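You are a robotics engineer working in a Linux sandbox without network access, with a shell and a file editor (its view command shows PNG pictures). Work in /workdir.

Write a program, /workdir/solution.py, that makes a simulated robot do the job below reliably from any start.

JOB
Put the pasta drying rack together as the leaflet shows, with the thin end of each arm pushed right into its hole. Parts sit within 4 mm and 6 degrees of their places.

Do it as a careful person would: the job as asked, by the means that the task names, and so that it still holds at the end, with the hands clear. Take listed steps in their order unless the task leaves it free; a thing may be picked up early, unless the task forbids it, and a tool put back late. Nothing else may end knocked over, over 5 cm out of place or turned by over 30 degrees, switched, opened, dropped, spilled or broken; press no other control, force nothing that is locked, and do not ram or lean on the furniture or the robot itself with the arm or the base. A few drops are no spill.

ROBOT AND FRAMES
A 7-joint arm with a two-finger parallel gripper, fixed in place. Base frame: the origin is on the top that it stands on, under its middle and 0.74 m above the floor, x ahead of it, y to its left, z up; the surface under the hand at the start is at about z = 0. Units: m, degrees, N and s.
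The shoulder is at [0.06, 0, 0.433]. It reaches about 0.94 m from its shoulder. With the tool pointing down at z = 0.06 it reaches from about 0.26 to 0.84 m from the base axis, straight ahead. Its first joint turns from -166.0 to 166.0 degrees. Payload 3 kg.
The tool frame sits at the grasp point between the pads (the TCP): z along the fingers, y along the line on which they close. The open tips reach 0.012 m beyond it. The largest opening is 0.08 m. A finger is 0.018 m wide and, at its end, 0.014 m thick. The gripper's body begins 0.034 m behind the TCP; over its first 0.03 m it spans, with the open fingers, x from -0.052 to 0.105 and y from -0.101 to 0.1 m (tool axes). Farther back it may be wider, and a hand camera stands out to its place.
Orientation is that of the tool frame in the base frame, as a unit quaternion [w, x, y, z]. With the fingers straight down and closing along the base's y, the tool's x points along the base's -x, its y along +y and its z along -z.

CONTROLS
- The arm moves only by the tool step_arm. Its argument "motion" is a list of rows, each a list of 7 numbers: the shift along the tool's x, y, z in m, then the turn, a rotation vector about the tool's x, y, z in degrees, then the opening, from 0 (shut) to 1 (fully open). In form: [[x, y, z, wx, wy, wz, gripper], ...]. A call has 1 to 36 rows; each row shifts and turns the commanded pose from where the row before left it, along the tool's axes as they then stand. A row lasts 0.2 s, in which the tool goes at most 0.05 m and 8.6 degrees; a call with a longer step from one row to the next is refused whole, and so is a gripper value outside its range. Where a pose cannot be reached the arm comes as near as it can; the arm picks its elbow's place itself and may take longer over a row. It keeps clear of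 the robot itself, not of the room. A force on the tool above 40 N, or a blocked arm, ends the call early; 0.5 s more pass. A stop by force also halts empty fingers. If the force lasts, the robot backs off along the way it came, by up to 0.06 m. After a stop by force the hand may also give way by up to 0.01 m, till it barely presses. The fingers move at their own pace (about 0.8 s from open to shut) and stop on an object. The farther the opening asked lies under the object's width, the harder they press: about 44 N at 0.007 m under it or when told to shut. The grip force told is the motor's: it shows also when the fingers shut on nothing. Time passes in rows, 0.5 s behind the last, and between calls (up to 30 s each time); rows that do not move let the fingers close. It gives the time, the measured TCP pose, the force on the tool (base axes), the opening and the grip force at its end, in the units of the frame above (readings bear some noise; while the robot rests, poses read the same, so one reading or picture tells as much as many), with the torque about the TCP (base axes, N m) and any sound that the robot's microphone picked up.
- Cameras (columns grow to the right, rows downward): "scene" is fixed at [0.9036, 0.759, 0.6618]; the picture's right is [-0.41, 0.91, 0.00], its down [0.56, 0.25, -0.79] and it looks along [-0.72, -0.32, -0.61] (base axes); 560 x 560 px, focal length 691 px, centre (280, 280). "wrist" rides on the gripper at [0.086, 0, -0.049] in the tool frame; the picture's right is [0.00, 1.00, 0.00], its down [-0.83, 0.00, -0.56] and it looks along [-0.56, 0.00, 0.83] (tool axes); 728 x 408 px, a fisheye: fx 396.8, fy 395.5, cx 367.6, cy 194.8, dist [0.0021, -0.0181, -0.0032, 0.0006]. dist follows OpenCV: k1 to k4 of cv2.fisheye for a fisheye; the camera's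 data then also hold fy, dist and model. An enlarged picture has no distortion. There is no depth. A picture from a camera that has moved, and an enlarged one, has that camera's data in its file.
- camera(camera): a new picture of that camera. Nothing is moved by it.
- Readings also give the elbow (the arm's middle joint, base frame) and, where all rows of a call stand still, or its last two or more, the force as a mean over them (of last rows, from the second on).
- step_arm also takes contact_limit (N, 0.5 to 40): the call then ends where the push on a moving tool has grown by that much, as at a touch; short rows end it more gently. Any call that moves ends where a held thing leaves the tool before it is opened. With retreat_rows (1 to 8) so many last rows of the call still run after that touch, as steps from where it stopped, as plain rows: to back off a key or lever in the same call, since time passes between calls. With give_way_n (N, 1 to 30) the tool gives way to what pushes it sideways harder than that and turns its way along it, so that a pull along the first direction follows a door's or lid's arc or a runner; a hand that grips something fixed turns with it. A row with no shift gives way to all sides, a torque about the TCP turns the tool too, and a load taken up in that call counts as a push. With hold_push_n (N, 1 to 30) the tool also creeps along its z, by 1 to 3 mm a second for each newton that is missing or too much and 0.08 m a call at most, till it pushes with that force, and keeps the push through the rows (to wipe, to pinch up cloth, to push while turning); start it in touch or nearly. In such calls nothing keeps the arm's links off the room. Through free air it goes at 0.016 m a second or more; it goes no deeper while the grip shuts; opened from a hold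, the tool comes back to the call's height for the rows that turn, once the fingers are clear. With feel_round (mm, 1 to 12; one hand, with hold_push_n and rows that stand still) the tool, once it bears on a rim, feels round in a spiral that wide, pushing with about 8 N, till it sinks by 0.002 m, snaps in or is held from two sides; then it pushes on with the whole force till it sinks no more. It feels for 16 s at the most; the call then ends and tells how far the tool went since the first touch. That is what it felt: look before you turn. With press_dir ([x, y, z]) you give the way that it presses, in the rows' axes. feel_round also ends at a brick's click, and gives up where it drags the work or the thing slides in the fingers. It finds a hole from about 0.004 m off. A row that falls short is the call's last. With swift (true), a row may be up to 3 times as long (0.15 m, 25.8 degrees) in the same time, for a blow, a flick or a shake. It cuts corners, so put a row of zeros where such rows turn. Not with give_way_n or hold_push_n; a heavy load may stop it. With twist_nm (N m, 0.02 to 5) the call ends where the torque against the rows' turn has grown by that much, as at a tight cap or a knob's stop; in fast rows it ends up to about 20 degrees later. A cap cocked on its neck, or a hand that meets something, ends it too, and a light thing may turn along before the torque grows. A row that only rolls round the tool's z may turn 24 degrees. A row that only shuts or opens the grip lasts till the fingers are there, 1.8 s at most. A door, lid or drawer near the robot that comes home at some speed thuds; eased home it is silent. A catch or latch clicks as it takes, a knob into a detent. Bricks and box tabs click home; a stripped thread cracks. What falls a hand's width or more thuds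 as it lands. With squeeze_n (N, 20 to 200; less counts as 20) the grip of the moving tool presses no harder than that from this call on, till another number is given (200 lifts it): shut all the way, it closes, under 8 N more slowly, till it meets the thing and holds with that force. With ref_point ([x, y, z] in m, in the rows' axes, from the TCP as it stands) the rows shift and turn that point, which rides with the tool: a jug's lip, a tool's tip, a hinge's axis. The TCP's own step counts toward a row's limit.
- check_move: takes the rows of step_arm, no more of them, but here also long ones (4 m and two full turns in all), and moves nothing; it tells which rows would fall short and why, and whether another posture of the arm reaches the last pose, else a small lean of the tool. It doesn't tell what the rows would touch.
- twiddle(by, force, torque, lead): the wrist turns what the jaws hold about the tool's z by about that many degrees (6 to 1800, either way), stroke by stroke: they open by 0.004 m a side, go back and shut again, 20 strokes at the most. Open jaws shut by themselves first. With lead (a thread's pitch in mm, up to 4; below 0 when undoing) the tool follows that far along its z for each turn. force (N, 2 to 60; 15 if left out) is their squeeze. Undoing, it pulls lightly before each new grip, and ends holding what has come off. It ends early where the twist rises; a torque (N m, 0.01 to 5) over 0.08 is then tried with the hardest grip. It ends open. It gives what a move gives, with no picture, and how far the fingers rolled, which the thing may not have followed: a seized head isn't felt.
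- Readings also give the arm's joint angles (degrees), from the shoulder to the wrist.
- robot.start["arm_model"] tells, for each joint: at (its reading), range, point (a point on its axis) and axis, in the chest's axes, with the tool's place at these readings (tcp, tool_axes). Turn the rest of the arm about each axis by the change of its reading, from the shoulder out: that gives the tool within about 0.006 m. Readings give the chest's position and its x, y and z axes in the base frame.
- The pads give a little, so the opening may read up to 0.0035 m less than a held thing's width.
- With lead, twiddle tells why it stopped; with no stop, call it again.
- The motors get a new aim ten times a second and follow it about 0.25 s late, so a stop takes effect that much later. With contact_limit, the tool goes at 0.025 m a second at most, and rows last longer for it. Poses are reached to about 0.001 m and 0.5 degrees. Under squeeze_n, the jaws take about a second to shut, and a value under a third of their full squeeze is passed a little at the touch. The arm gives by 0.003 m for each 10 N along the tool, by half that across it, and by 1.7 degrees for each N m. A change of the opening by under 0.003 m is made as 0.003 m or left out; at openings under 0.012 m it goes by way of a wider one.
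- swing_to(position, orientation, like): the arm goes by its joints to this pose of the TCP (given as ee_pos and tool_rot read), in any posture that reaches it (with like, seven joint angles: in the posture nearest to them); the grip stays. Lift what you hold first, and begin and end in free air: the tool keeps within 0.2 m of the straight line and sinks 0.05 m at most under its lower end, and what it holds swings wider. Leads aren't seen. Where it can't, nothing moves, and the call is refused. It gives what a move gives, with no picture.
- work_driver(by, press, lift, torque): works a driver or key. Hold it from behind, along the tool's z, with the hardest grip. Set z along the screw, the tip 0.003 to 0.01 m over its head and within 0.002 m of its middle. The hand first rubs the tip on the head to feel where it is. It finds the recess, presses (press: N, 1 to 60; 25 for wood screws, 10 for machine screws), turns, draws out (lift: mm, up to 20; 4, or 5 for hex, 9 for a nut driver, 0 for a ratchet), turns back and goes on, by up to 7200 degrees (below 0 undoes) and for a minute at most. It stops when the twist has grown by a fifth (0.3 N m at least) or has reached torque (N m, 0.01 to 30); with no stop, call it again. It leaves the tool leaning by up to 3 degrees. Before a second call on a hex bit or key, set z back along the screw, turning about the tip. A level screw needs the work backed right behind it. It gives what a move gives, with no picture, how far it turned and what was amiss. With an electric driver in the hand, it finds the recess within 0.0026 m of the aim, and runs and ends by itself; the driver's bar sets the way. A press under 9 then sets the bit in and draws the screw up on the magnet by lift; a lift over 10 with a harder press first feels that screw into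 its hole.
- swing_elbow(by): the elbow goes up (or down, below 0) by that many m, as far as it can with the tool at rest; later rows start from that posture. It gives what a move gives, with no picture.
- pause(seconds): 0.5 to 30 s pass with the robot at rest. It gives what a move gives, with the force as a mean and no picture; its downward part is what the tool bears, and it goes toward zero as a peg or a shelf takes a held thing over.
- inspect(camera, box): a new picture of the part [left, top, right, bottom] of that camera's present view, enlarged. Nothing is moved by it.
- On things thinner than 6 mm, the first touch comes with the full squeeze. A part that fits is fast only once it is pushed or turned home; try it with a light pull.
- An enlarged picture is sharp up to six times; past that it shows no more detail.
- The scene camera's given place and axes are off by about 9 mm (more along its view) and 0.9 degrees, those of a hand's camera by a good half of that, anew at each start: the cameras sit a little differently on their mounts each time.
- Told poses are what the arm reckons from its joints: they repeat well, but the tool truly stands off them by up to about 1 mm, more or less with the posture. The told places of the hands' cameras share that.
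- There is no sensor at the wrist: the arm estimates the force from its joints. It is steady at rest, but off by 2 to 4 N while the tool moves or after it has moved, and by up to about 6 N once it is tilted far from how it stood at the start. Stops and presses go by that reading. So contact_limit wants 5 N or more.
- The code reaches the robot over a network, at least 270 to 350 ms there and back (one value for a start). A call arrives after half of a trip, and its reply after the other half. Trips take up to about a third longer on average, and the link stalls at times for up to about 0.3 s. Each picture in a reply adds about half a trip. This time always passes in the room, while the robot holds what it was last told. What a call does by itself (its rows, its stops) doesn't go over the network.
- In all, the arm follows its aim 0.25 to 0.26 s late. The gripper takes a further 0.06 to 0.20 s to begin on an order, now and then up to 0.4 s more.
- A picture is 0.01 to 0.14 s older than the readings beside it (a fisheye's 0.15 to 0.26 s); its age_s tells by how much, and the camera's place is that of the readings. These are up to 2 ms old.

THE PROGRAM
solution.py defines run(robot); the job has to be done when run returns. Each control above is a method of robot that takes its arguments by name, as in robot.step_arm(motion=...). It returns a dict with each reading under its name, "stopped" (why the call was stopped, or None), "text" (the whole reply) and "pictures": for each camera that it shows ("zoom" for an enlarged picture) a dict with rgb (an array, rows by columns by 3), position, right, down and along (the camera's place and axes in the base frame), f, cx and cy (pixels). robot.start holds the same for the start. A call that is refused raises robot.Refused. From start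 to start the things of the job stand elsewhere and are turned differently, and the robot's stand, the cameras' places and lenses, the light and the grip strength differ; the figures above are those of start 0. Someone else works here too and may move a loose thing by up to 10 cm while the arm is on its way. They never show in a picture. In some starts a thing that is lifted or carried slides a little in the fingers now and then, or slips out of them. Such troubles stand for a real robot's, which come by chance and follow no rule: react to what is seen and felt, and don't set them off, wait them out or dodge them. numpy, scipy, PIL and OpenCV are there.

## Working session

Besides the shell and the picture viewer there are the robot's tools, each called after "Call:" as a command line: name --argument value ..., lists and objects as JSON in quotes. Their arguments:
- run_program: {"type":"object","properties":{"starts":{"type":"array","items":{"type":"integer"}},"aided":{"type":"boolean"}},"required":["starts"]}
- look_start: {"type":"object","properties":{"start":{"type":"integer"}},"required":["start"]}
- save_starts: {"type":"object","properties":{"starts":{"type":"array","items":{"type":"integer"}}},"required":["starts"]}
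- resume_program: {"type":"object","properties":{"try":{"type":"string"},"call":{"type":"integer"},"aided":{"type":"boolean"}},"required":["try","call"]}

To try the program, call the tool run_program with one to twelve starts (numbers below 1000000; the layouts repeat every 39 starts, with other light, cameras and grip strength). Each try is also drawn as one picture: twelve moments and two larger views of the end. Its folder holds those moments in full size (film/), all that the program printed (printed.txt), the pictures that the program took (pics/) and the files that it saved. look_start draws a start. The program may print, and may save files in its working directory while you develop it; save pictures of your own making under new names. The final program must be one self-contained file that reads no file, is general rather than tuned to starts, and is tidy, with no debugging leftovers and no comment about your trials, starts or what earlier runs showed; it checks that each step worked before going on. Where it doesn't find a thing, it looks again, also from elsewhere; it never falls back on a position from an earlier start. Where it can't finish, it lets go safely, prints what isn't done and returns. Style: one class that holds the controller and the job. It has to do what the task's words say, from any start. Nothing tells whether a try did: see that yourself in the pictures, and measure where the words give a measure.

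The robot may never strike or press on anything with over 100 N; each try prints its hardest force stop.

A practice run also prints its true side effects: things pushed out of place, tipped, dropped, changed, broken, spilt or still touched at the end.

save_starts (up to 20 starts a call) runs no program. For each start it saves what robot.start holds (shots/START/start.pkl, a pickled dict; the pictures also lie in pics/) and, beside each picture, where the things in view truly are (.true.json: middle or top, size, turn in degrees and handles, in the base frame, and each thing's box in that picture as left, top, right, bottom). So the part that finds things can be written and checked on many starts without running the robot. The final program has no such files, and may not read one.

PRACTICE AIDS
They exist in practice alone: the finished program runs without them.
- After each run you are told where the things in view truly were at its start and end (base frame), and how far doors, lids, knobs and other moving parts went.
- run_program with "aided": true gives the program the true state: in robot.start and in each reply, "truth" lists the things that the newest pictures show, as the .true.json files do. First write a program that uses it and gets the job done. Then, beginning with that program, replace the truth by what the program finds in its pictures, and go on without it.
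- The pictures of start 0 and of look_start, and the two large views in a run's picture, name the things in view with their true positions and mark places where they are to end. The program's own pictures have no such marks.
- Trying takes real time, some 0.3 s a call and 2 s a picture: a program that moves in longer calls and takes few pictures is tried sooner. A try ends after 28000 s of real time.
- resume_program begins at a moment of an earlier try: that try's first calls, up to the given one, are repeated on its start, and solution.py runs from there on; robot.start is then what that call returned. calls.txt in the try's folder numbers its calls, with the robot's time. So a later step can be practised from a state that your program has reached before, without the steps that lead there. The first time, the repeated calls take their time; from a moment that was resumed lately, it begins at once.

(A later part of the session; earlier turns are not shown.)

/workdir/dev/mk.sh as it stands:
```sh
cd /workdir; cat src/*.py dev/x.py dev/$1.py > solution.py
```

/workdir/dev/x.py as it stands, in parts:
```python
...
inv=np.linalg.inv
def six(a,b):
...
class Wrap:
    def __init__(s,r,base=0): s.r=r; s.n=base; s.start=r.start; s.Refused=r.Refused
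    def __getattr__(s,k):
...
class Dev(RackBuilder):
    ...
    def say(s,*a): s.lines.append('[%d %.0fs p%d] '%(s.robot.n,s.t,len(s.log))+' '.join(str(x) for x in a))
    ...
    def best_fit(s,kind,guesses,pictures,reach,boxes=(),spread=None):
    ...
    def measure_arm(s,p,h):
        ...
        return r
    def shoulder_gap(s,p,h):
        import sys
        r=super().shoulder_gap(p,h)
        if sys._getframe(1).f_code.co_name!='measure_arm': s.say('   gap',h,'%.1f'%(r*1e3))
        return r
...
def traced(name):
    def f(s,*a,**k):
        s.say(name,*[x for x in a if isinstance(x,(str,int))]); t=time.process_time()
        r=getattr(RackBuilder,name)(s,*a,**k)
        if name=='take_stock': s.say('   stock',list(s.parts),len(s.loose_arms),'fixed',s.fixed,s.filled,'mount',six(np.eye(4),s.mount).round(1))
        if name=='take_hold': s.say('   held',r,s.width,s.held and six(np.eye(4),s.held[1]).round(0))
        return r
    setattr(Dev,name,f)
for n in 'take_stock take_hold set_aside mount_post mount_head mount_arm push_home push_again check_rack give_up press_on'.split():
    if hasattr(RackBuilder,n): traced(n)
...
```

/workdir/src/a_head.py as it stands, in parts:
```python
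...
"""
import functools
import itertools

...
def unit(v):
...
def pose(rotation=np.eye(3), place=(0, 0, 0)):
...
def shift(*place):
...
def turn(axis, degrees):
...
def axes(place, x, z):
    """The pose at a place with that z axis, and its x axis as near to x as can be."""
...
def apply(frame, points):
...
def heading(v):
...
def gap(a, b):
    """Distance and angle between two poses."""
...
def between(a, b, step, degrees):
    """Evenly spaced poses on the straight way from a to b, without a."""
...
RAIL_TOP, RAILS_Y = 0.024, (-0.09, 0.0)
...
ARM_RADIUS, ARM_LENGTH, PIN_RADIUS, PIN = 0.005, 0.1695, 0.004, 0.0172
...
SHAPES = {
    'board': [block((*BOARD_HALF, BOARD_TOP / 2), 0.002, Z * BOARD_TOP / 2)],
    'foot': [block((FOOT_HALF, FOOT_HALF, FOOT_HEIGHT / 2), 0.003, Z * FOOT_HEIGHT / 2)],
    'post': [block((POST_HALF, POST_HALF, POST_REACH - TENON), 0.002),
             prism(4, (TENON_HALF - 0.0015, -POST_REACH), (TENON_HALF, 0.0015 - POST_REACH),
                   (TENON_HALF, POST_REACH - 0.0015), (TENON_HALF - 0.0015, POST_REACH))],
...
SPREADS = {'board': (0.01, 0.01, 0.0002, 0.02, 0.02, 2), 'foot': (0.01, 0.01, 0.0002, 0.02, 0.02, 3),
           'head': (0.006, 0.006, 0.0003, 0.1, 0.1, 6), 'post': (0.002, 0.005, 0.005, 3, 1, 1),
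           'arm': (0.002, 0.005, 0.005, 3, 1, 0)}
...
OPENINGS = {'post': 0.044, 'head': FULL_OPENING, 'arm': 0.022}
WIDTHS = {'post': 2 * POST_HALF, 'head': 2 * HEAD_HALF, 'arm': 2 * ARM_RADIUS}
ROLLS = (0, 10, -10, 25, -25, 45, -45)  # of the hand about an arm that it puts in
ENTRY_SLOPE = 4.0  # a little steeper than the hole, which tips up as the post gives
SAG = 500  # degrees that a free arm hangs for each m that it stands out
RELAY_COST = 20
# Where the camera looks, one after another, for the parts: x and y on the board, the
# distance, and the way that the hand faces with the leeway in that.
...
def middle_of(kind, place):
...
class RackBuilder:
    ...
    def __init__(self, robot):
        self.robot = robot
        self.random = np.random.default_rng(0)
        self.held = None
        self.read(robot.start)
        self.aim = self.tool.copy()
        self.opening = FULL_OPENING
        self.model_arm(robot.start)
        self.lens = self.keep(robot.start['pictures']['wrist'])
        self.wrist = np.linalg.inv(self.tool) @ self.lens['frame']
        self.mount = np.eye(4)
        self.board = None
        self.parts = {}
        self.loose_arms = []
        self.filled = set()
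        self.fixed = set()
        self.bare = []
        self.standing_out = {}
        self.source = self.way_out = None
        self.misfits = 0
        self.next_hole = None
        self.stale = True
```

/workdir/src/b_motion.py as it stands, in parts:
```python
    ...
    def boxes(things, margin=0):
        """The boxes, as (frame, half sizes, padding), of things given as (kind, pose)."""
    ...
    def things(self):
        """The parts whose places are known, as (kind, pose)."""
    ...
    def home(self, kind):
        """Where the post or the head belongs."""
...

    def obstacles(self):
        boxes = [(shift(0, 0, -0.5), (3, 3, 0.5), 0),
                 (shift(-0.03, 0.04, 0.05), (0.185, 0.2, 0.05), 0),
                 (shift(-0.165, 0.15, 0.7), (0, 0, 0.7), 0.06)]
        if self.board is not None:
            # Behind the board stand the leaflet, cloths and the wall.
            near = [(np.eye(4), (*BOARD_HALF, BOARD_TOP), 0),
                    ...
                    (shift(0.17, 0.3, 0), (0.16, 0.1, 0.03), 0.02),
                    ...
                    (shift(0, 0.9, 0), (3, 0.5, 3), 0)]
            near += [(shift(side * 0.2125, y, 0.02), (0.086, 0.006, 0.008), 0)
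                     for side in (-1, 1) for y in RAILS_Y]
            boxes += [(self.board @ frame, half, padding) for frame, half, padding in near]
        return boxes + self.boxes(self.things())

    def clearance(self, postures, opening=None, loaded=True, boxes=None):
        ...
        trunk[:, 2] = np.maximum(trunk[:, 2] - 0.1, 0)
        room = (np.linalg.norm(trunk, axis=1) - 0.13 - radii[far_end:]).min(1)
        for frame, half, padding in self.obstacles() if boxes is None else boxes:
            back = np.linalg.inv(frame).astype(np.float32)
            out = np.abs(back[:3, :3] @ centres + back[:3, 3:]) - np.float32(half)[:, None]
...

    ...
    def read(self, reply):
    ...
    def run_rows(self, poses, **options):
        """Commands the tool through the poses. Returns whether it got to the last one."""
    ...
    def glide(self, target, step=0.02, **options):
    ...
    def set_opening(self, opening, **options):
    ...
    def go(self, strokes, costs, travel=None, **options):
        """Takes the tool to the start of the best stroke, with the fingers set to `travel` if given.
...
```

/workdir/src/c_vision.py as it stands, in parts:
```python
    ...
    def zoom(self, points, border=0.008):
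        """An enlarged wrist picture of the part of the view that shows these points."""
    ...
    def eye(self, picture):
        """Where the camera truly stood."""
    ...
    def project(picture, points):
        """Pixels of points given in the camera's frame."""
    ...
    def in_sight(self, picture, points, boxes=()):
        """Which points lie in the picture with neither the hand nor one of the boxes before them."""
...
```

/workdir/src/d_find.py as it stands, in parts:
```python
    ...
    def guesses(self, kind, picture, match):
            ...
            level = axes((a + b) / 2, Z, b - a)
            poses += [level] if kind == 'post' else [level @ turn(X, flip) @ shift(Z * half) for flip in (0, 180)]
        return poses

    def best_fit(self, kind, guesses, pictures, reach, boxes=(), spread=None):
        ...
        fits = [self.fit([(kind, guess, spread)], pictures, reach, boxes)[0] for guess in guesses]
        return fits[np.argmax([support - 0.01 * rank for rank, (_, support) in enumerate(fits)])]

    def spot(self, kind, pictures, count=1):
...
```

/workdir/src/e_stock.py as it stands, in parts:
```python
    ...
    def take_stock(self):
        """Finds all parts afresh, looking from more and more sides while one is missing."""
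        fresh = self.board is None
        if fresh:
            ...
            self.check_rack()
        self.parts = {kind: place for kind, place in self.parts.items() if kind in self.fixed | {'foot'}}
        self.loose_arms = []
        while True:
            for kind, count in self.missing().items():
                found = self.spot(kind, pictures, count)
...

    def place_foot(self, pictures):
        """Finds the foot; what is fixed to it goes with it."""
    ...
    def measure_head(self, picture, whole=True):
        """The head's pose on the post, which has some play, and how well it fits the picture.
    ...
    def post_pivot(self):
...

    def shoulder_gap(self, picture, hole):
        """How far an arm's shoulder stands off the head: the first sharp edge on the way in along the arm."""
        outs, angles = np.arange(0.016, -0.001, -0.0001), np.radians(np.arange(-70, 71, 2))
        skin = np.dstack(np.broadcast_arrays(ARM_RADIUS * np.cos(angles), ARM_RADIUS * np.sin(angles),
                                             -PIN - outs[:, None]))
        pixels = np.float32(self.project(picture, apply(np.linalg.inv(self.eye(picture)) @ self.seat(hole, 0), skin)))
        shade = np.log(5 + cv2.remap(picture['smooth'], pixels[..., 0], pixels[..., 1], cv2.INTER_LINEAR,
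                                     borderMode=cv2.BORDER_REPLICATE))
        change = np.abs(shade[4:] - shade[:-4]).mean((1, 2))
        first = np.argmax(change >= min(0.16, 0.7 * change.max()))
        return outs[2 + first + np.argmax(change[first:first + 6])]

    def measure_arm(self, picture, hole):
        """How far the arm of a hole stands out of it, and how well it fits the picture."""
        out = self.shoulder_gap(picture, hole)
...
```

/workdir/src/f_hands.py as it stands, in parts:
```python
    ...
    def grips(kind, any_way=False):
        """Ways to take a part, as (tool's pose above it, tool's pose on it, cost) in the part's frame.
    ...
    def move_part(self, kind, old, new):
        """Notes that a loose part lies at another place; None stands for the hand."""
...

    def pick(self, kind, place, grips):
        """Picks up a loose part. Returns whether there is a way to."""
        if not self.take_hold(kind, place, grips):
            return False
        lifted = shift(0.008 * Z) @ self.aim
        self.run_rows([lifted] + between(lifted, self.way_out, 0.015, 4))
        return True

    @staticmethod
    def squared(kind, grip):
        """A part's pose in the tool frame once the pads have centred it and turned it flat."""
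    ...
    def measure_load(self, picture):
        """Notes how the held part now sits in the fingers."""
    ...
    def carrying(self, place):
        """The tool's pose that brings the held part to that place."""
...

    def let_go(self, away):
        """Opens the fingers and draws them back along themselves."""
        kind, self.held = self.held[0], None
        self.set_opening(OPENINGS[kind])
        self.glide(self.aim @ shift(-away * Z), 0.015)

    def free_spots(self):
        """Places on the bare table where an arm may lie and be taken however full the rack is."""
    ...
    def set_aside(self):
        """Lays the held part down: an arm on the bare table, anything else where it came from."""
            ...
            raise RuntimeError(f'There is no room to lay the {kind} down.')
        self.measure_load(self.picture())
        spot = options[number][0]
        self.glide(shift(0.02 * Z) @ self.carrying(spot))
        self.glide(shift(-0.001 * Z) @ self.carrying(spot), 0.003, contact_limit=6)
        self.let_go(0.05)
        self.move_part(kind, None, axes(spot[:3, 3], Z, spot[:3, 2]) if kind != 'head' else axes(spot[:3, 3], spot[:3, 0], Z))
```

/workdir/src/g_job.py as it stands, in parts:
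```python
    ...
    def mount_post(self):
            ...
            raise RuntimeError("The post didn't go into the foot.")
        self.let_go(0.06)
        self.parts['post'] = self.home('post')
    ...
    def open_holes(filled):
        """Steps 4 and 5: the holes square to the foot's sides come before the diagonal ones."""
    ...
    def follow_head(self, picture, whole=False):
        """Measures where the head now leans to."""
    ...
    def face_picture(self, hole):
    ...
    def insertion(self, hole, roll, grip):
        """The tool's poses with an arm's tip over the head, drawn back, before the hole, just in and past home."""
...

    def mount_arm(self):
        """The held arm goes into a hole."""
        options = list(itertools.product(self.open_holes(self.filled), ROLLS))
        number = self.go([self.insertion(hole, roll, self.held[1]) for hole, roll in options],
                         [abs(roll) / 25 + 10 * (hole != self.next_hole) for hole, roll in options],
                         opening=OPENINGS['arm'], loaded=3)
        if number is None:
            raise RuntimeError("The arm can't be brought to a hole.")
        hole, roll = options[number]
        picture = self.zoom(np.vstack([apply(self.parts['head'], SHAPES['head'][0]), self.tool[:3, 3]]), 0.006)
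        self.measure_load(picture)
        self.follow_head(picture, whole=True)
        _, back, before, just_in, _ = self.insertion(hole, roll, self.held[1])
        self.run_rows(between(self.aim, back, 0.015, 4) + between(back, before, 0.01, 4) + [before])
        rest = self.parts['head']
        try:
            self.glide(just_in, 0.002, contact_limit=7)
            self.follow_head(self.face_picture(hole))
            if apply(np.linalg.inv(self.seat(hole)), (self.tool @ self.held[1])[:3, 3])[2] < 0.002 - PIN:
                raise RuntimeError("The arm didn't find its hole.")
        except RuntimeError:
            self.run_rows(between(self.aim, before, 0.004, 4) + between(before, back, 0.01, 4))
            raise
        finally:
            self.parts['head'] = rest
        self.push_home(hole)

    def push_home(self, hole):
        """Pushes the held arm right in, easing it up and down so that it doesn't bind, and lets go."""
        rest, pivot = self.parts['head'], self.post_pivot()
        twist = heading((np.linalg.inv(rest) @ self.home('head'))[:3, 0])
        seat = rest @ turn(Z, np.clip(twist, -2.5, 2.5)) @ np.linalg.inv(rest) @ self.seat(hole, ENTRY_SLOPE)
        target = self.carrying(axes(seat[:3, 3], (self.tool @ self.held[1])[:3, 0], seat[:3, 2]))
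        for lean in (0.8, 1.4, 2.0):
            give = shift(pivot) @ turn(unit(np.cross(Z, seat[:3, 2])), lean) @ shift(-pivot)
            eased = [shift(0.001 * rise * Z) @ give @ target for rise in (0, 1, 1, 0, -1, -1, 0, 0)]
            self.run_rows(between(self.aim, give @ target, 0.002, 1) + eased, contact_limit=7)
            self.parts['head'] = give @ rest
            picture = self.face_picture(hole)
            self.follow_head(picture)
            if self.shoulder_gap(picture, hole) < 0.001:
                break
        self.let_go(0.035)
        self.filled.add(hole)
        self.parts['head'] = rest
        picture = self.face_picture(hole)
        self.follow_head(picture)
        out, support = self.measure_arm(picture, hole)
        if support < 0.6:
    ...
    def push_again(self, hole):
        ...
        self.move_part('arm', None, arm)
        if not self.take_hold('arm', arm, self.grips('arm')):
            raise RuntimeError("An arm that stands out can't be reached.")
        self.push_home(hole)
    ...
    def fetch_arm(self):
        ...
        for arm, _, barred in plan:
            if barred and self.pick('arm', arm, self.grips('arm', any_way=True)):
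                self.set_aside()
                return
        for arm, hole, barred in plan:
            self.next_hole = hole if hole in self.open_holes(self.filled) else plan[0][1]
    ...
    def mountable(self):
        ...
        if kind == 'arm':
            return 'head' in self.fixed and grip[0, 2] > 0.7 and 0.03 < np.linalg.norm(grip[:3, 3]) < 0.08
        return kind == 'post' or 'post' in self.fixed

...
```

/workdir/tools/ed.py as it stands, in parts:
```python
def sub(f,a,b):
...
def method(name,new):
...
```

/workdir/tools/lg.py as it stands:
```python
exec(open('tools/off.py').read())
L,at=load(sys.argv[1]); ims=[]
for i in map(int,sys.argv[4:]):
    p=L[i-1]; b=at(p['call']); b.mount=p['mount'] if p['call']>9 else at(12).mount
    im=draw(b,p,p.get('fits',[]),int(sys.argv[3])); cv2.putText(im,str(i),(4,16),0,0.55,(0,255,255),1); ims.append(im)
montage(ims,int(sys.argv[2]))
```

View /workdir/out/a.png

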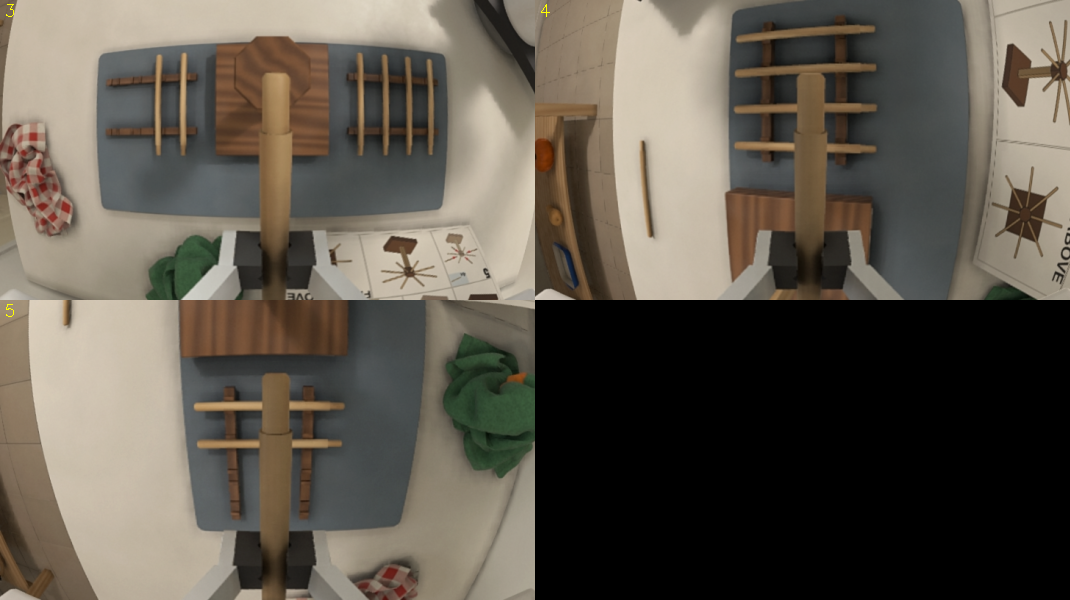

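```bash
cd /workdir; python - <<'E'
exec(open('tools/ed.py').read())
method('shoulder_gap','''
    def shoulder_gap(self, picture, hole):
        """How far an arm's shoulder stands off the head: the first sharp edge on the way in along the arm."""
        outs, angles = np.arange(0.016, -0.0005, -0.0001), np.radians(np.arange(-70, 71, 2))
        skin = apply(self.seat(hole, 0), np.dstack(np.broadcast_arrays(
            ARM_RADIUS * np.cos(angles), ARM_RADIUS * np.sin(angles), -PIN - outs[:, None])))
        pixels = np.float32(self.project(picture, apply(np.linalg.inv(self.eye(picture)), skin)))
        shade = np.log(5 + cv2.remap(picture['smooth'], pixels[..., 0], pixels[..., 1], cv2.INTER_LINEAR))
        shown = self.in_sight(picture, skin.reshape(-1, 3), self.boxes([('head', self.parts['head'])], 0.0004))
        shown = shown.reshape(len(outs), -1)
        change = (np.abs(shade[4:] - shade[:-4]).mean(2) * shown[4:] * shown[:-4]).mean(1)
        first = np.argmax(change > 0.14)
        return outs[2 + first + np.argmax(change[first:first + 6])] if change[first] > 0.14 else 0.0
''')
method('mount_arm','''
    def mount_arm(self):
        """The held arm goes into a hole."""
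        options = list(itertools.product(self.open_holes(self.filled), ROLLS))
        number = self.go([self.insertion(hole, roll, self.held[1]) for hole, roll in options],
                         [abs(roll) / 25 + 10 * (hole != self.next_hole) for hole, roll in options],
                         opening=OPENINGS['arm'], loaded=3)
        if number is None:
            raise RuntimeError("The arm can't be brought to a hole.")
        if not any(self.enter(*options[number]) for _ in range(3)):
            raise RuntimeError("The arm didn't find its hole.")
        self.push_home(options[number][0])

    def eased(self, target, rise):
        """Poses that go to the target and there ease the held arm up and down, so that its pin doesn't bind."""
        return between(self.aim, target, 0.002, 1) + [shift(rise * share * Z) @ target
                                                     for share in (0.5, 1, 1, 0.5, 0, -0.5, -1, -1, -0.5, 0)]

    def enter(self, hole, roll):
        """From over the head, sets the held arm's pin in a hole. Returns whether it went in, and else goes back."""
        picture = self.zoom(np.vstack([apply(self.parts['head'], SHAPES['head'][0]), self.tool[:3, 3]]), 0.006)
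        self.measure_load(picture)
        self.follow_head(picture, whole=True)
        rest = self.parts['head']
        over, back, before, just_in, _ = self.insertion(hole, roll, self.held[1])
        self.run_rows(between(self.aim, back, 0.015, 4) + between(back, before, 0.01, 4) + [before])
        self.run_rows(self.eased(just_in, 0.0015), contact_limit=9)
        self.parts['head'], support = self.measure_head(self.face_picture(hole), whole=False)
        depth = apply(np.linalg.inv(self.seat(hole)), (self.tool @ self.held[1])[:3, 3])[2] + PIN
        self.parts['head'] = rest
        if support > 0.4 and depth > 0.0035:
            return True
        self.run_rows(between(self.aim, before, 0.002, 1) + between(before, back, 0.01, 4)
                      + between(back, over, 0.015, 4) + [over])
        return False
''')
method('push_home','''
    def push_home(self, hole):
        """Pushes the held arm in till the post gives a little, lets go and looks how far in it is."""
        head, pivot = self.parts['head'], self.post_pivot()
        twist = heading((np.linalg.inv(head) @ self.home('head'))[:3, 0])
        seat = head @ turn(Z, np.clip(twist, -2.5, 2.5)) @ np.linalg.inv(head) @ self.seat(hole, ENTRY_SLOPE)
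        inward = unit(seat[:3, 2] * [1, 1, 0])
        give = shift(pivot) @ turn(np.cross(Z, inward), 1.2) @ shift(-pivot)
        target = give @ self.carrying(axes(seat[:3, 3], (self.tool @ self.held[1])[:3, 0], seat[:3, 2]))
        self.run_rows(self.eased(target, 0.001), contact_limit=9)
        away = self.aim @ shift(-0.035 * Z)
        overhang = ((away @ self.wrist @ self.mount)[:3, 3] - seat[:3, 3]) @ inward + PIN
        self.let_go(shift(-inward * np.clip(overhang - 0.006, 0, 0.025)) @ away)
        self.filled.add(hole)
        picture = self.face_picture(hole)
        self.follow_head(picture)
        out, support = self.measure_arm(picture, hole)
        if support < 0.6:
            raise RuntimeError("The arm didn't stay in its hole.")
        self.standing_out[hole] = out
''')
method('let_go','''
    def let_go(self, away):
        """Opens the fingers and draws them back to that pose."""
        kind, self.held = self.held[0], None
        self.set_opening(OPENINGS[kind])
        self.glide(away, 0.015)
''')
f='src/g_job.py'
sub(f,"self.let_go(0.06)","self.let_go(self.aim @ shift(-0.06 * Z))")
sub(f,"""        self.let_go(0.05)
        self.parts['head']""","""        self.let_go(self.aim @ shift(-0.05 * Z))
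        self.parts['head']""")
sub(f,"""            self.let_go(0.05)
        left""","""            self.let_go(self.aim @ shift(-0.05 * Z))
        left""")
sub('src/f_hands.py',"self.let_go(0.05)","self.let_go(self.aim @ shift(-0.05 * Z))")
sub('src/f_hands.py',"""        self.measure_load(self.picture())
        spot =""","""        with contextlib.suppress(RuntimeError):
            self.measure_load(self.picture())
        spot =""")
sub('src/a_head.py',"import functools\n","import contextlib\nimport functools\n")
sub(f,"""        if not self.take_hold('arm', arm, self.grips('arm')):
            raise""","""        if not (self.take_hold('arm', arm, self.grips('arm'), in_hole=True) and self.held):
            raise""")
sub(f,"""            if barred and self.pick('arm', arm, self.grips('arm', any_way=True)):
                self.set_aside()
                return
""","""            self.next_hole = None
            if barred and self.pick('arm', arm, self.grips('arm', any_way=True)):
                return
""")
sub(f,"""            return 'head' in self.fixed and grip[0, 2] > 0.7 and 0.03 < np.linalg.norm(grip[:3, 3]) < 0.08
""","""            return 'head' in self.fixed and self.next_hole is not None and np.linalg.norm(grip[:3, 3]) > 0.03
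""")
s=open(f).read().replace('0.0025','SEATED'); open(f,'w').write(s)
sub('src/a_head.py',"RELAY_COST = 20\n","SEATED = 0.0015  # the widest gap between the head and the shoulder of an arm that is right in\nRELAY_COST = 20\n")
method('take_hold','''
    def look_closely(self, kind, place, in_hole):
        """Where a part lies that the hand hovers over. It may lie higher or the other way round than it seemed."""
        picture, guesses = self.picture(), [place]
        if kind == 'arm' and not in_hole:
            guesses += self.guesses(kind, picture, axes(middle_of(kind, place), place[:3, 2], Z))
        others = self.boxes([thing for thing in self.things() if thing[1] is not place and thing[0] != 'foot'])
        spread = SPREADS[kind] if kind == 'head' else (0.001, 0.003, 0.003, 2, 0.5, 0.5 * (kind == 'post'))
        seen, support = self.best_fit(kind, guesses, [picture], 0.004, others, spread)
        if support < 0.6:
            raise RuntimeError(f"The {kind} isn't where it was.")
        self.move_part(kind, place, seen)
        return seen

    def take_hold(self, kind, place, grips, in_hole=False):
        """Grips a loose part, unless a close look shows that it lies otherwise. Returns whether it could get there."""
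        number = self.go([[place @ above, place @ on] for above, on, _ in grips], [cost for *_, cost in grips],
                         opening=OPENINGS[kind], travel=OPENINGS[kind])
        if number is None:
            return False
        above, on, _ = grips[number]
        seen = self.look_closely(kind, place, in_hole)
        distance, angle = gap(seen @ on, place @ on)
        if distance > 0.005 or angle > 6:
            return True
        self.glide(seen @ above)
        if not self.glide(seen @ on, 0.005, contact_limit=8):
            self.glide(seen @ above)
            raise RuntimeError(f'Something is in the way to the {kind}.')
        self.set_opening(0)
        if not -0.004 < self.width - WIDTHS[kind] < 0.002:
            self.set_opening(OPENINGS[kind])
            self.glide(seen @ above)
            raise RuntimeError(f"The {kind} isn't between the fingers as it should be.")
        self.move_part(kind, seen, None)
        self.held = kind, self.squared(kind, np.linalg.inv(self.tool) @ seen)
        self.source, self.way_out, self.misfits = self.tool @ self.held[1], seen @ above, 0
        return True
''')
method('pick','''
    def pick(self, kind, place, grips):
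        """Goes to a loose part and picks it up. Returns whether it could get there."""
        reached = self.take_hold(kind, place, grips)
        if self.held:
            lifted = shift(0.008 * Z) @ self.aim
            self.run_rows([lifted] + between(lifted, self.way_out, 0.015, 4))
        return reached
''')
sub('src/d_find.py','''            poses += [level] if kind == 'post' else [level @ turn(X, flip) @ shift(Z * half) for flip in (0, 180)]
        return poses
''','''            core = np.linspace(a, b, 30)
            if self.room(core.T[None], radius, self.rails()).item() > -0.004:
                poses += [level] if kind == 'post' else [level @ turn(X, flip) @ shift(Z * half) for flip in (0, 180)]
        return poses
''')
sub('src/d_find.py','''        return fits[np.argmax([support - 0.01 * rank for rank, (_, support) in enumerate(fits)])]
''','''        return max(zip(fits, itertools.count()), key=lambda pair: pair[0][1] - 0.003 * pair[1],
                   default=[(None, 0)])[0]
''')
f='src/b_motion.py'
sub(f,'''            near += [(shift(side * 0.2125, y, 0.02), (0.086, 0.006, 0.008), 0)
                     for side in (-1, 1) for y in RAILS_Y]
            boxes += [(self.board @ frame, half, padding) for frame, half, padding in near]
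''','''            boxes += [(self.board @ frame, half, padding) for frame, half, padding in near] + self.rails()
''')
sub(f,'''    def obstacles(self):
''','''    def rails(self):
        """The boxes of the notched strips on which the arms are laid out."""
        return [(self.board @ shift(side * 0.2125, y, 0.0195), (0.086, 0.006, 0.0075), 0)
                for side in (-1, 1) for y in RAILS_Y]

    def obstacles(self):
''')
sub(f,'''        room = (np.linalg.norm(trunk, axis=1) - 0.13 - radii[far_end:]).min(1)
        for frame, half, padding in self.obstacles() if boxes is None else boxes:
''','''        return np.minimum((np.linalg.norm(trunk, axis=1) - 0.13 - radii[far_end:]).min(1),
                          self.room(centres, radii, self.obstacles() if boxes is None else boxes))

    @staticmethod
    def room(centres, radii, boxes):
        """For each of several sets of spheres (centres as columns), the least distance to the boxes."""
        room = np.full(len(centres), np.inf)
        for frame, half, padding in boxes:
''')
sub('src/e_stock.py','''        self.parts = {kind: place for kind, place in self.parts.items() if kind in self.fixed | {'foot'}}
        self.loose_arms = []
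        while True:
''','''        for kind, place in self.things():
            if self.is_loose(kind, place):
                others = self.boxes([thing for thing in self.things() if thing[1] is not place and thing[0] != 'foot'])
                seen, support = self.best_fit(kind, [place], pictures, 0.002, others)
                self.move_part(kind, place, seen if support > 0.65 else None)
        while True:
''')
sub('src/e_stock.py','''    def place_foot(self''','''    def is_loose(self, kind, place):
        return any(place is arm for arm in self.loose_arms) if kind == 'arm' else kind not in self.fixed | {'foot'}

    def place_foot(self''')
sub('src/e_stock.py',"Finds all parts afresh,","Finds all parts, first where they were,")
sub('dev/x.py',"if name=='take_hold': s.say('   held',r,s.width,s.held and six(np.eye(4),s.held[1]).round(0))","if name=='take_hold': s.say('   held',r,s.width,s.held and six(np.eye(4),s.held[1]).round(0),apply(inv(s.board),middle_of(a[0],a[1])).round(3))\n        if name=='enter': s.say('   entered',r)")
sub('dev/x.py',"give_up press_on'","give_up press_on enter'")
E
sh dev/mk.sh full; python tools/sch.py 9
```

```text
9  0>2 4>4 6>6 5>0 2>1 3>3 1>7 7>5*(2.7) | ins 0.7 1s 4s
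```

Call:
run_program --starts '[0,25,4]' --aided true

```text
start 0: the program ran to its end; ended at 604 s after 235 calls; force stops 0; side effects: dr arm5 on the floor; picture: runs/021_start0/film.png
truly, at the start (base frame, m): rack foot middle [0.246, 0.516, 0.029], turned -130.0 degrees; rack post middle [0.003, 0.489, 0.025], turned 136.0 degrees; rack head middle [0.133, 0.633, 0.036], turned -167.0 degrees; rack arm middle [0.13, 0.406, 0.029], turned -43.0 degrees; rack arm middle [0.1, 0.373, 0.029], turned -43.0 degrees; rack arm middle [0.069, 0.34, 0.029], turned -43.0 degrees; rack arm middle [0.038, 0.307, 0.029], turned -43.0 degrees; rack arm middle [0.328, 0.618, 0.029], turned -43.0 degrees; rack arm middle [0.359, 0.651, 0.029], turned -43.0 degrees; rack arm middle [0.389, 0.684, 0.029], turned -43.0 degrees; rack arm middle [0.42, 0.717, 0.029], turned -43.0 degrees; drying rack board middle [0.196, 0.542, 0.014], turned 47.0 degrees; drying rack leaflet middle [-0.161, 0.589, 0.133], turned 45.0 degrees
truly, at the end (base frame, m): rack foot middle [0.557, 0.546, 0.023], turned -114.0 degrees; rack post middle [0.563, 0.543, 0.13], turned 156.0 degrees; rack head middle [0.571, 0.539, 0.243], turned 157.0 degrees; rack arm middle [0.615, 0.629, 0.254], turned 63.0 degrees; rack arm middle [0.1, 0.373, 0.029], turned -43.0 degrees; rack arm middle [0.069, 0.34, 0.029], turned -43.0 degrees; rack arm middle [0.038, 0.307, 0.029], turned -43.0 degrees; rack arm middle [0.262, 0.233, 0.005], turned 137.0 degrees; rack arm middle [0.904, 0.254, -0.735], turned 140.0 degrees; rack arm middle [0.48, 0.573, 0.262], turned 161.0 degrees; rack arm middle [0.431, 0.323, 0.005], turned 47.0 degrees; drying rack board middle [0.196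, 0.542, 0.014], turned 47.0 degrees
   REFUSED swing_to it found no way there; nothing moved
   REFUSED swing_to it found no way there; nothing moved
   REFUSED swing_to it found no way there; nothing moved
[138] The head isn't where it was.
[165] The post can't be taken.
[174] The foot can't be found.
[199] The post can't be taken.
[206] The foot can't be found.
[213] The foot can't be found.
[220] The foot can't be found.
[227] The foot can't be found.
[234] The foot can't be found.
Not done: the post is not in place, the head is not in place, 8 of the 8 arms are not seen right in their holes.
calls 235 time 603.5 cpu 179

start 25: the program ran to its end; ended at 139 s after 75 calls; force stops 0; side effects: none; picture: runs/021_start25/film.png
truly, at the start (base frame, m): rack foot middle [0.255, 0.353, 0.029], turned -89.0 degrees; rack post middle [0.406, 0.526, 0.025], turned 0.0 degrees; rack head middle [0.416, 0.193, 0.036], turned -130.0 degrees; rack arm middle [0.257, 0.498, 0.029], turned -179.0 degrees; rack arm middle [0.256, 0.543, 0.029], turned -179.0 degrees; rack arm middle [0.255, 0.587, 0.029], turned -179.0 degrees; rack arm middle [0.254, 0.632, 0.029], turned -179.0 degrees; rack arm middle [0.262, 0.208, 0.029], turned -179.0 degrees; rack arm middle [0.263, 0.163, 0.029], turned -179.0 degrees; rack arm middle [0.264, 0.118, 0.029], turned -179.0 degrees; rack arm middle [0.265, 0.073, 0.029], turned -179.0 degrees; drying rack board middle [0.305, 0.354, 0.014], turned -89.0 degrees
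truly, at the end (base frame, m): rack foot middle [0.255, 0.353, 0.029], turned -89.0 degrees; rack post middle [0.407, 0.53, 0.025], turned 0.0 degrees; rack head middle [0.416, 0.193, 0.036], turned -130.0 degrees; rack arm middle [0.257, 0.498, 0.029], turned -179.0 degrees; rack arm middle [0.256, 0.543, 0.029], turned -179.0 degrees; rack arm middle [0.255, 0.587, 0.029], turned -179.0 degrees; rack arm middle [0.254, 0.632, 0.029], turned -179.0 degrees; rack arm middle [0.262, 0.208, 0.029], turned -179.0 degrees; rack arm middle [0.263, 0.163, 0.029], turned -179.0 degrees; rack arm middle [0.264, 0.118, 0.029], turned -179.0 degrees; rack arm middle [0.265, 0.073, 0.029], turned -179.0 degrees; drying rack board middle [0.305, 0.354, 0.014], turned -89.0 degrees
   REFUSED swing_to it found no way there; nothing moved
   REFUSED swing_to it found no way there; nothing moved
   REFUSED swing_to it found no way there; nothing moved
   REFUSED swing_to it found no way there; nothing moved
[26] The post didn't go into the foot.
[32] The foot can't be found.
[38] The foot can't be found.
[44] The foot can't be found.
[50] The foot can't be found.
[56] The foot can't be found.
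[62] The foot can't be found.
[68] The foot can't be found.
Not done: the post is not in place, the head is not in place, 8 of the 8 arms are not seen right in their holes.
calls 75 time 138.8 cpu 18

start 4: the program ran to its end; ended at 637 s after 313 calls; force stops 0; side effects: none; picture: runs/021_start4/film.png
truly, at the start (base frame, m): rack foot middle [0.263, 0.481, 0.029], turned 164.0 degrees; rack post middle [0.419, 0.663, 0.025], turned 1.0 degrees; rack head middle [0.436, 0.417, 0.036], turned 79.0 degrees; rack arm middle [0.269, 0.64, 0.029], turned 179.0 degrees; rack arm middle [0.269, 0.685, 0.029], turned 179.0 degrees; rack arm middle [0.27, 0.73, 0.029], turned 179.0 degrees; rack arm middle [0.27, 0.775, 0.029], turned 179.0 degrees; rack arm middle [0.264, 0.35, 0.029], turned 179.0 degrees; rack arm middle [0.264, 0.305, 0.029], turned 179.0 degrees; rack arm middle [0.263, 0.26, 0.029], turned 179.0 degrees; rack arm middle [0.262, 0.215, 0.029], turned 179.0 degrees; green t-shirt middle [0.583, 0.359, 0.032], its own corners (two of the hem, then the upper outer ends) [[0.504, 0.355, 0.001], [0.576, 0.363, 0.001], [0.632, 0.261, 0.001], [0.528, 0.436, 0.001]], the middle of its top edge [0.667, 0.337, 0.005], 21% lying open; drying rack board middle [0.311, 0.495, 0.014], turned -91.0 degrees
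truly, at the end (base frame, m): rack foot middle [0.263, 0.481, 0.029], turned 164.0 degrees; rack post middle [0.263, 0.48, 0.136], turned 164.0 degrees; rack head middle [0.264, 0.481, 0.25], turned 74.0 degrees; rack arm middle [0.29, 0.575, 0.262], turned 74.0 degrees; rack arm middle [0.169, 0.506, 0.262], turned 165.0 degrees; rack arm middle [-0.009, 0.499, 0.005], turned 89.0 degrees; rack arm middle [0.349, 0.528, 0.262], turned 29.0 degrees; rack arm middle [0.358, 0.454, 0.262], turned -16.0 degrees; rack arm middle [0.238, 0.387, 0.262], turned -105.0 degrees; rack arm middle [0.216, 0.566, 0.262], turned 119.0 degrees; rack arm middle [0.311, 0.395, 0.262], turned -61.0 degrees; drying rack board middle [0.311, 0.495, 0.014], turned -91.0 degrees
[202] The arm isn't where it was.
[235] No loose arm can be taken.
[246] No loose arm can be taken.
[257] No loose arm can be taken.
[268] No loose arm can be taken.
[279] No loose arm can be taken.
[290] No loose arm can be taken.
[301] No loose arm can be taken.
[312] No loose arm can be taken.
Not done: 1 of the 8 arms are not seen right in their holes.
calls 313 time 636.9 cpu 68
```

```bash
cd /workdir; for d in runs/021_*; do echo $d; grep "SETBACK\|  arm \|entered F\|stop" $d/trace.txt | cut -c1-110 | sed 's/   */ /g' | head -40; done
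```

```text
runs/021_start0
[26 54s p8] stop stopped in row 20: the force on the tool changed by as much as was ask z 157.6 F [1.5, 0.3
[44 88s p11] stop stopped in row 10: the force on the tool changed by as much as was ask z 281.1 F [1.6, 1.
[49 100s p12] stop stopped in row 21: the force on the tool changed by as much as was ask z 256.9 F [0.6, 0
[83 168s p17] stop stopped in row 8: the force on the tool changed by as much as was aske z 15.2 F [-0.9, 1
[102 210s p21] arm 2 out 0.0 sup 0.98
[119 248s p25] arm 6 out 0.7 sup 0.98
[138 302s p29] SETBACK The head isn't where it was.
[165 406s p39] SETBACK The post can't be taken.
[174 423s p42] SETBACK The foot can't be found.
[193 521s p50] stop z 416.8 F [2.9, 3.3, -2.1] w 0.08 ['heard: thud, thud']
[199 532s p52] SETBACK The post can't be taken.
[206 546s p55] SETBACK The foot can't be found.
[213 559s p58] SETBACK The foot can't be found.
[220 573s p61] SETBACK The foot can't be found.
[227 586s p64] SETBACK The foot can't be found.
[234 600s p67] SETBACK The foot can't be found.
runs/021_start25
[25 49s p8] stop stopped in row 11: the force on the tool changed by as much as was ask z 182.2 F [1.3, -3.
[26 51s p8] SETBACK The post didn't go into the foot.
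[32 64s p11] SETBACK The foot can't be found.
[38 74s p14] SETBACK The foot can't be found.
[44 84s p17] SETBACK The foot can't be found.
[50 94s p20] SETBACK The foot can't be found.
[56 104s p23] SETBACK The foot can't be found.
[62 114s p26] SETBACK The foot can't be found.
[68 124s p29] SETBACK The foot can't be found.
[72 133s p30] stop stopped in row 8: the force on the tool changed by as much as was aske z 32.7 F [-0.2, -
runs/021_start4
[24 59s p8] stop stopped in row 21: the force on the tool changed by as much as was ask z 158.0 F [-2.9, -0
[43 95s p11] stop stopped in row 9: the force on the tool changed by as much as was aske z 281.0 F [-0.1, 0
[48 106s p12] stop stopped in row 20: the force on the tool changed by as much as was ask z 257.1 F [-0.9, 
[85 186s p18] entered False
[93 202s p21] arm 0 out 1.0 sup 0.98
[125 273s p27] arm 6 out 0.0 sup 0.98
[142 310s p31] arm 2 out 0.0 sup 0.99
[160 348s p35] arm 4 out 0.0 sup 0.96
[179 390s p39] arm 3 out 0.0 sup 0.97
[198 433s p43] arm 7 out 0.0 sup 0.98
[202 444s p44] SETBACK The arm isn't where it was.
[216 468s p48] arm 0 out 0.0 sup 0.90
[216 468s p48] arm 2 out 0.0 sup 0.98
[216 468s p48] arm 3 out 0.0 sup 0.92
[216 468s p48] arm 4 out 0.0 sup 0.94
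[216 468s p48] arm 6 out 0.0 sup 0.96
[216 468s p48] arm 7 out 0.0 sup 0.96
[235 512s p52] arm 1 out 0.0 sup 0.99
[235 512s p52] SETBACK No loose arm can be taken.
[246 530s p56] arm 0 out 0.0 sup 0.96
[246 530s p56] arm 1 out 0.0 sup 0.98
[246 530s p56] arm 2 out 0.0 sup 0.91
[246 530s p56] arm 3 out 0.0 sup 0.95
[246 530s p56] arm 4 out 0.0 sup 0.87
[246 530s p56] arm 6 out 0.0 sup 0.95
[246 530s p56] arm 7 out 0.0 sup 0.97
[246 530s p56] SETBACK No loose arm can be taken.
[257 548s p60] arm 0 out 0.0 sup 0.90
[257 548s p60] arm 1 out 0.0 sup 0.98
[257 548s p60] arm 2 out 0.0 sup 0.93
[257 548s p60] arm 3 out 0.0 sup 0.96
[257 548s p60] arm 4 out 0.0 sup 0.90
[257 548s p60] arm 6 out 0.0 sup 0.97
[257 548s p60] arm 7 out 0.0 sup 0.97
[257 548s p60] SETBACK No loose arm can be taken.
[268 566s p64] arm 0 out 0.0 sup 0.87
[268 566s p64] arm 1 out 0.0 sup 0.98
[268 566s p64] arm 2 out 0.0 sup 0.95
[268 566s p64] arm 3 out 0.0 sup 0.94
[268 566s p64] arm 4 out 0.0 sup 0.90
```

View /workdir/runs/021_start0/film.png

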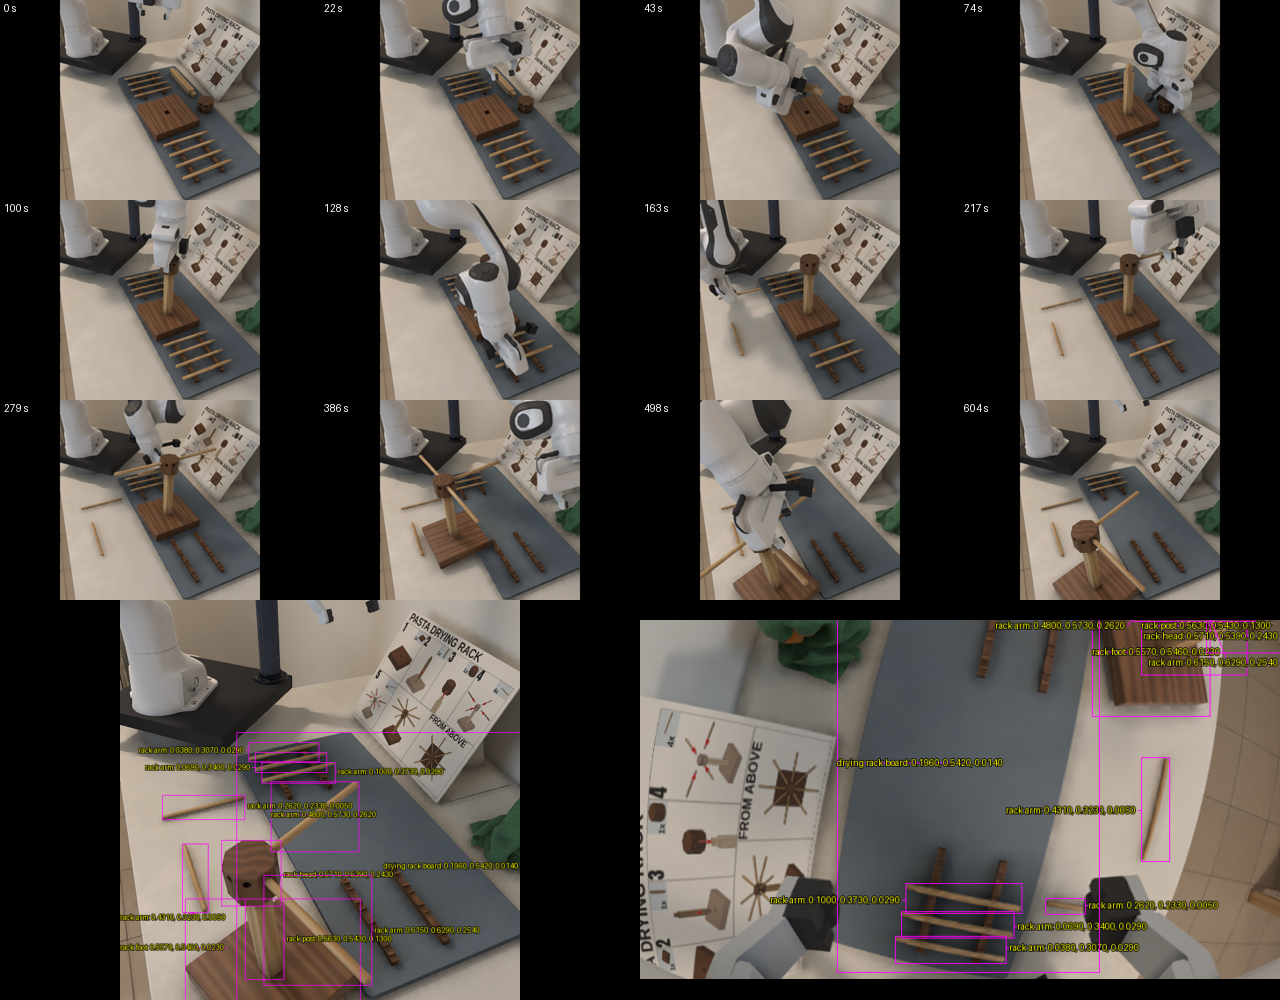

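```bash
cd /workdir; awk -F'[][ ]' '$2>=119 && $2<=175' runs/021_start0/trace.txt | cut -c1-170 | sed 's/   */ /g'; sed -n 120,140p runs/021_start0/calls.txt | tr '\n' ';'
```

```text
[119 248s p25] fit measure_head head 0.75 [-0.2 -0.8 0. 0. -0. 0. ]
[119 248s p25] arm 6 out 0.7 sup 0.98
[119 248s p25] plan [-0.14 -0.05]>0 [-0.19 -0.05]>4 [-0.23 -0.04]>1 [ 0. -0.32]>3 [-0.28 -0.05]>5 [-0.18 -0.26]>7
[119 248s p25] take_hold arm
[123 269s p26] fit look_closely arm 0.95 [ 0.1 0.8 0.1 0. -0.1 0. ]
[126 276s p26] held True 0.009 [62. 0. 23. 0. 72. 0.] [-0.14 -0.04 0.03]
[127 278s p26] mount_arm
[130 285s p26] enter 0 0
[131 285s p27] fit measure_load arm 0.99 [-0.6 0.8 -0.2 -0. 0.8 0. ]
[131 285s p27] fit measure_head head 0.84 [-0.3 1.6 -0. -0. -0. 0. ]
[134 293s p28] fit measure_head head 0.51 [-0.3 1.4 0. 0. -0. 0.3]
[134 293s p28] entered True
[134 293s p28] push_home 0
[138 302s p29] fit measure_head head 0.38 [ 0.7 -1.1 0. 0. -0. 0.1]
[138 302s p29] SETBACK The head isn't where it was.
[138 302s p29] take_stock
[147 317s p32] check_rack
[149 321s p33] fit measure_head head 0.46 [ 0.7 0.7 0.1 -0. -0. 0.1]
[149 321s p33] fit check_rack post 0.00 [-0. 0. 0. 0. -0. -0.]
[149 321s p33] fit take_stock post 0.63 [-0. -0.2 1.4 0.2 -0. 0.3]
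[149 321s p33] fit take_stock head 0.77 [-0. 0.2 0. -0. -0. 0. ]
[149 321s p33] fit take_stock arm 0.95 [-0.4 0. 0.6 -0.1 0.2 -0. ]
[149 321s p33] fit take_stock arm 0.94 [-0.2 -0.1 0.7 -0.1 0.2 0. ]
[149 321s p33] fit take_stock arm 0.94 [-0.5 -0. 0.3 -0.1 0.2 -0. ]
[149 321s p33] fit take_stock arm 0.60 [ 0. 1.7 0.6 -0.4 -0.1 0. ]
[149 321s p33] fit take_stock arm 0.77 [-0.5 0.9 0.3 0.2 -0. -0. ]
[165 406s p39] stock ['foot', 'head'] 8 fixed set() set() mount [ 1.2 5.3 -3.3 0.1 0.1 0.4]
[165 406s p39] SETBACK The post can't be taken.
[165 406s p39] take_stock
[174 423s p42] SETBACK The foot can't be found.
[174 423s p42] take_stock
120 269.2 s camera;121 270.7 s step_arm;122 274.0 s step_arm;123 275.6 s step_arm;124 277.5 s step_arm;125 279.1 s swing_to;126 281.9 s swing_to;127 284.7 s swing_to;128 285.1 s inspect;129 288.9 s step_arm;130 293.2 s step_arm;131 293.5 s inspect;132 298.6 s step_arm;133 300.1 s step_arm;134 301.7 s step_arm;135 302.1 s inspect;136 304.6 s step_arm;137 307.1 s swing_to;138 307.5 s camera;139 310.2 s swing_to;140 310.6 s camera;
```

```bash
cd /workdir; sed -i 's/except s.Refused as e: print(.*/except s.Refused as e: s.n-=1; s.refused.append((s.n,str(e)[:60])); raise/; s/s.Refused=r.Refused$/s.Refused=r.Refused; s.refused=[]/; s/print(.calls.,b.robot.n,/print("refused",[n for n,_ in b.robot.refused],"calls",b.robot.n,/' dev/x.py; python tools/lg.py 021_start0 3 400 28 29 33; cut -c1-170 runs/021_start25/trace.txt | head -24 | sed 's/   */ /g'; cp out/a.png out/b.png;  python tools/lg.py 021_start25 3 260 2 3 4 7 8 9
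```

```text
[0 0s p1] take_stock
[8 14s p5] stock ['foot', 'post', 'head'] 8 fixed set() set() mount [ 3.5 4.7 -0.4 0.8 -0.6 -0.3]
[8 14s p5] take_hold post
[11 25s p6] fit look_closely post 0.95 [ 0.5 1.5 -0.4 0.1 0.1 0. ]
[14 32s p6] held True 0.0257 [20. 0. 11. 0. 76. 0.] [-0.17 0.1 0.03]
[15 33s p6] mount_post
[17 36s p7] fit mount_post foot 0.87 [-0.3 -0.7 0.2 0. -0. 0.1]
[23 43s p8] fit measure_load post 0.69 [-1.1 1.7 0. -0.2 -1.2 0. ]
[23 43s p8] fit measure_load post 0.70 [-1.2 1.7 3.9 -0.2 -1.2 0. ]
[23 43s p8] press_on
[25 49s p8] stop stopped in row 11: the force on the tool changed by as much as was ask z 182.2 F [1.3, -3.1, 0.3] w 0.0257 
[26 51s p8] SETBACK The post didn't go into the foot.
[26 51s p8] take_stock
[32 64s p11] SETBACK The foot can't be found.
[32 64s p11] take_stock
[38 74s p14] SETBACK The foot can't be found.
[38 74s p14] take_stock
[44 84s p17] SETBACK The foot can't be found.
[44 84s p17] take_stock
[50 94s p20] SETBACK The foot can't be found.
[50 94s p20] take_stock
[56 104s p23] SETBACK The foot can't be found.
[56 104s p23] take_stock
[62 114s p26] SETBACK The foot can't be found.
```

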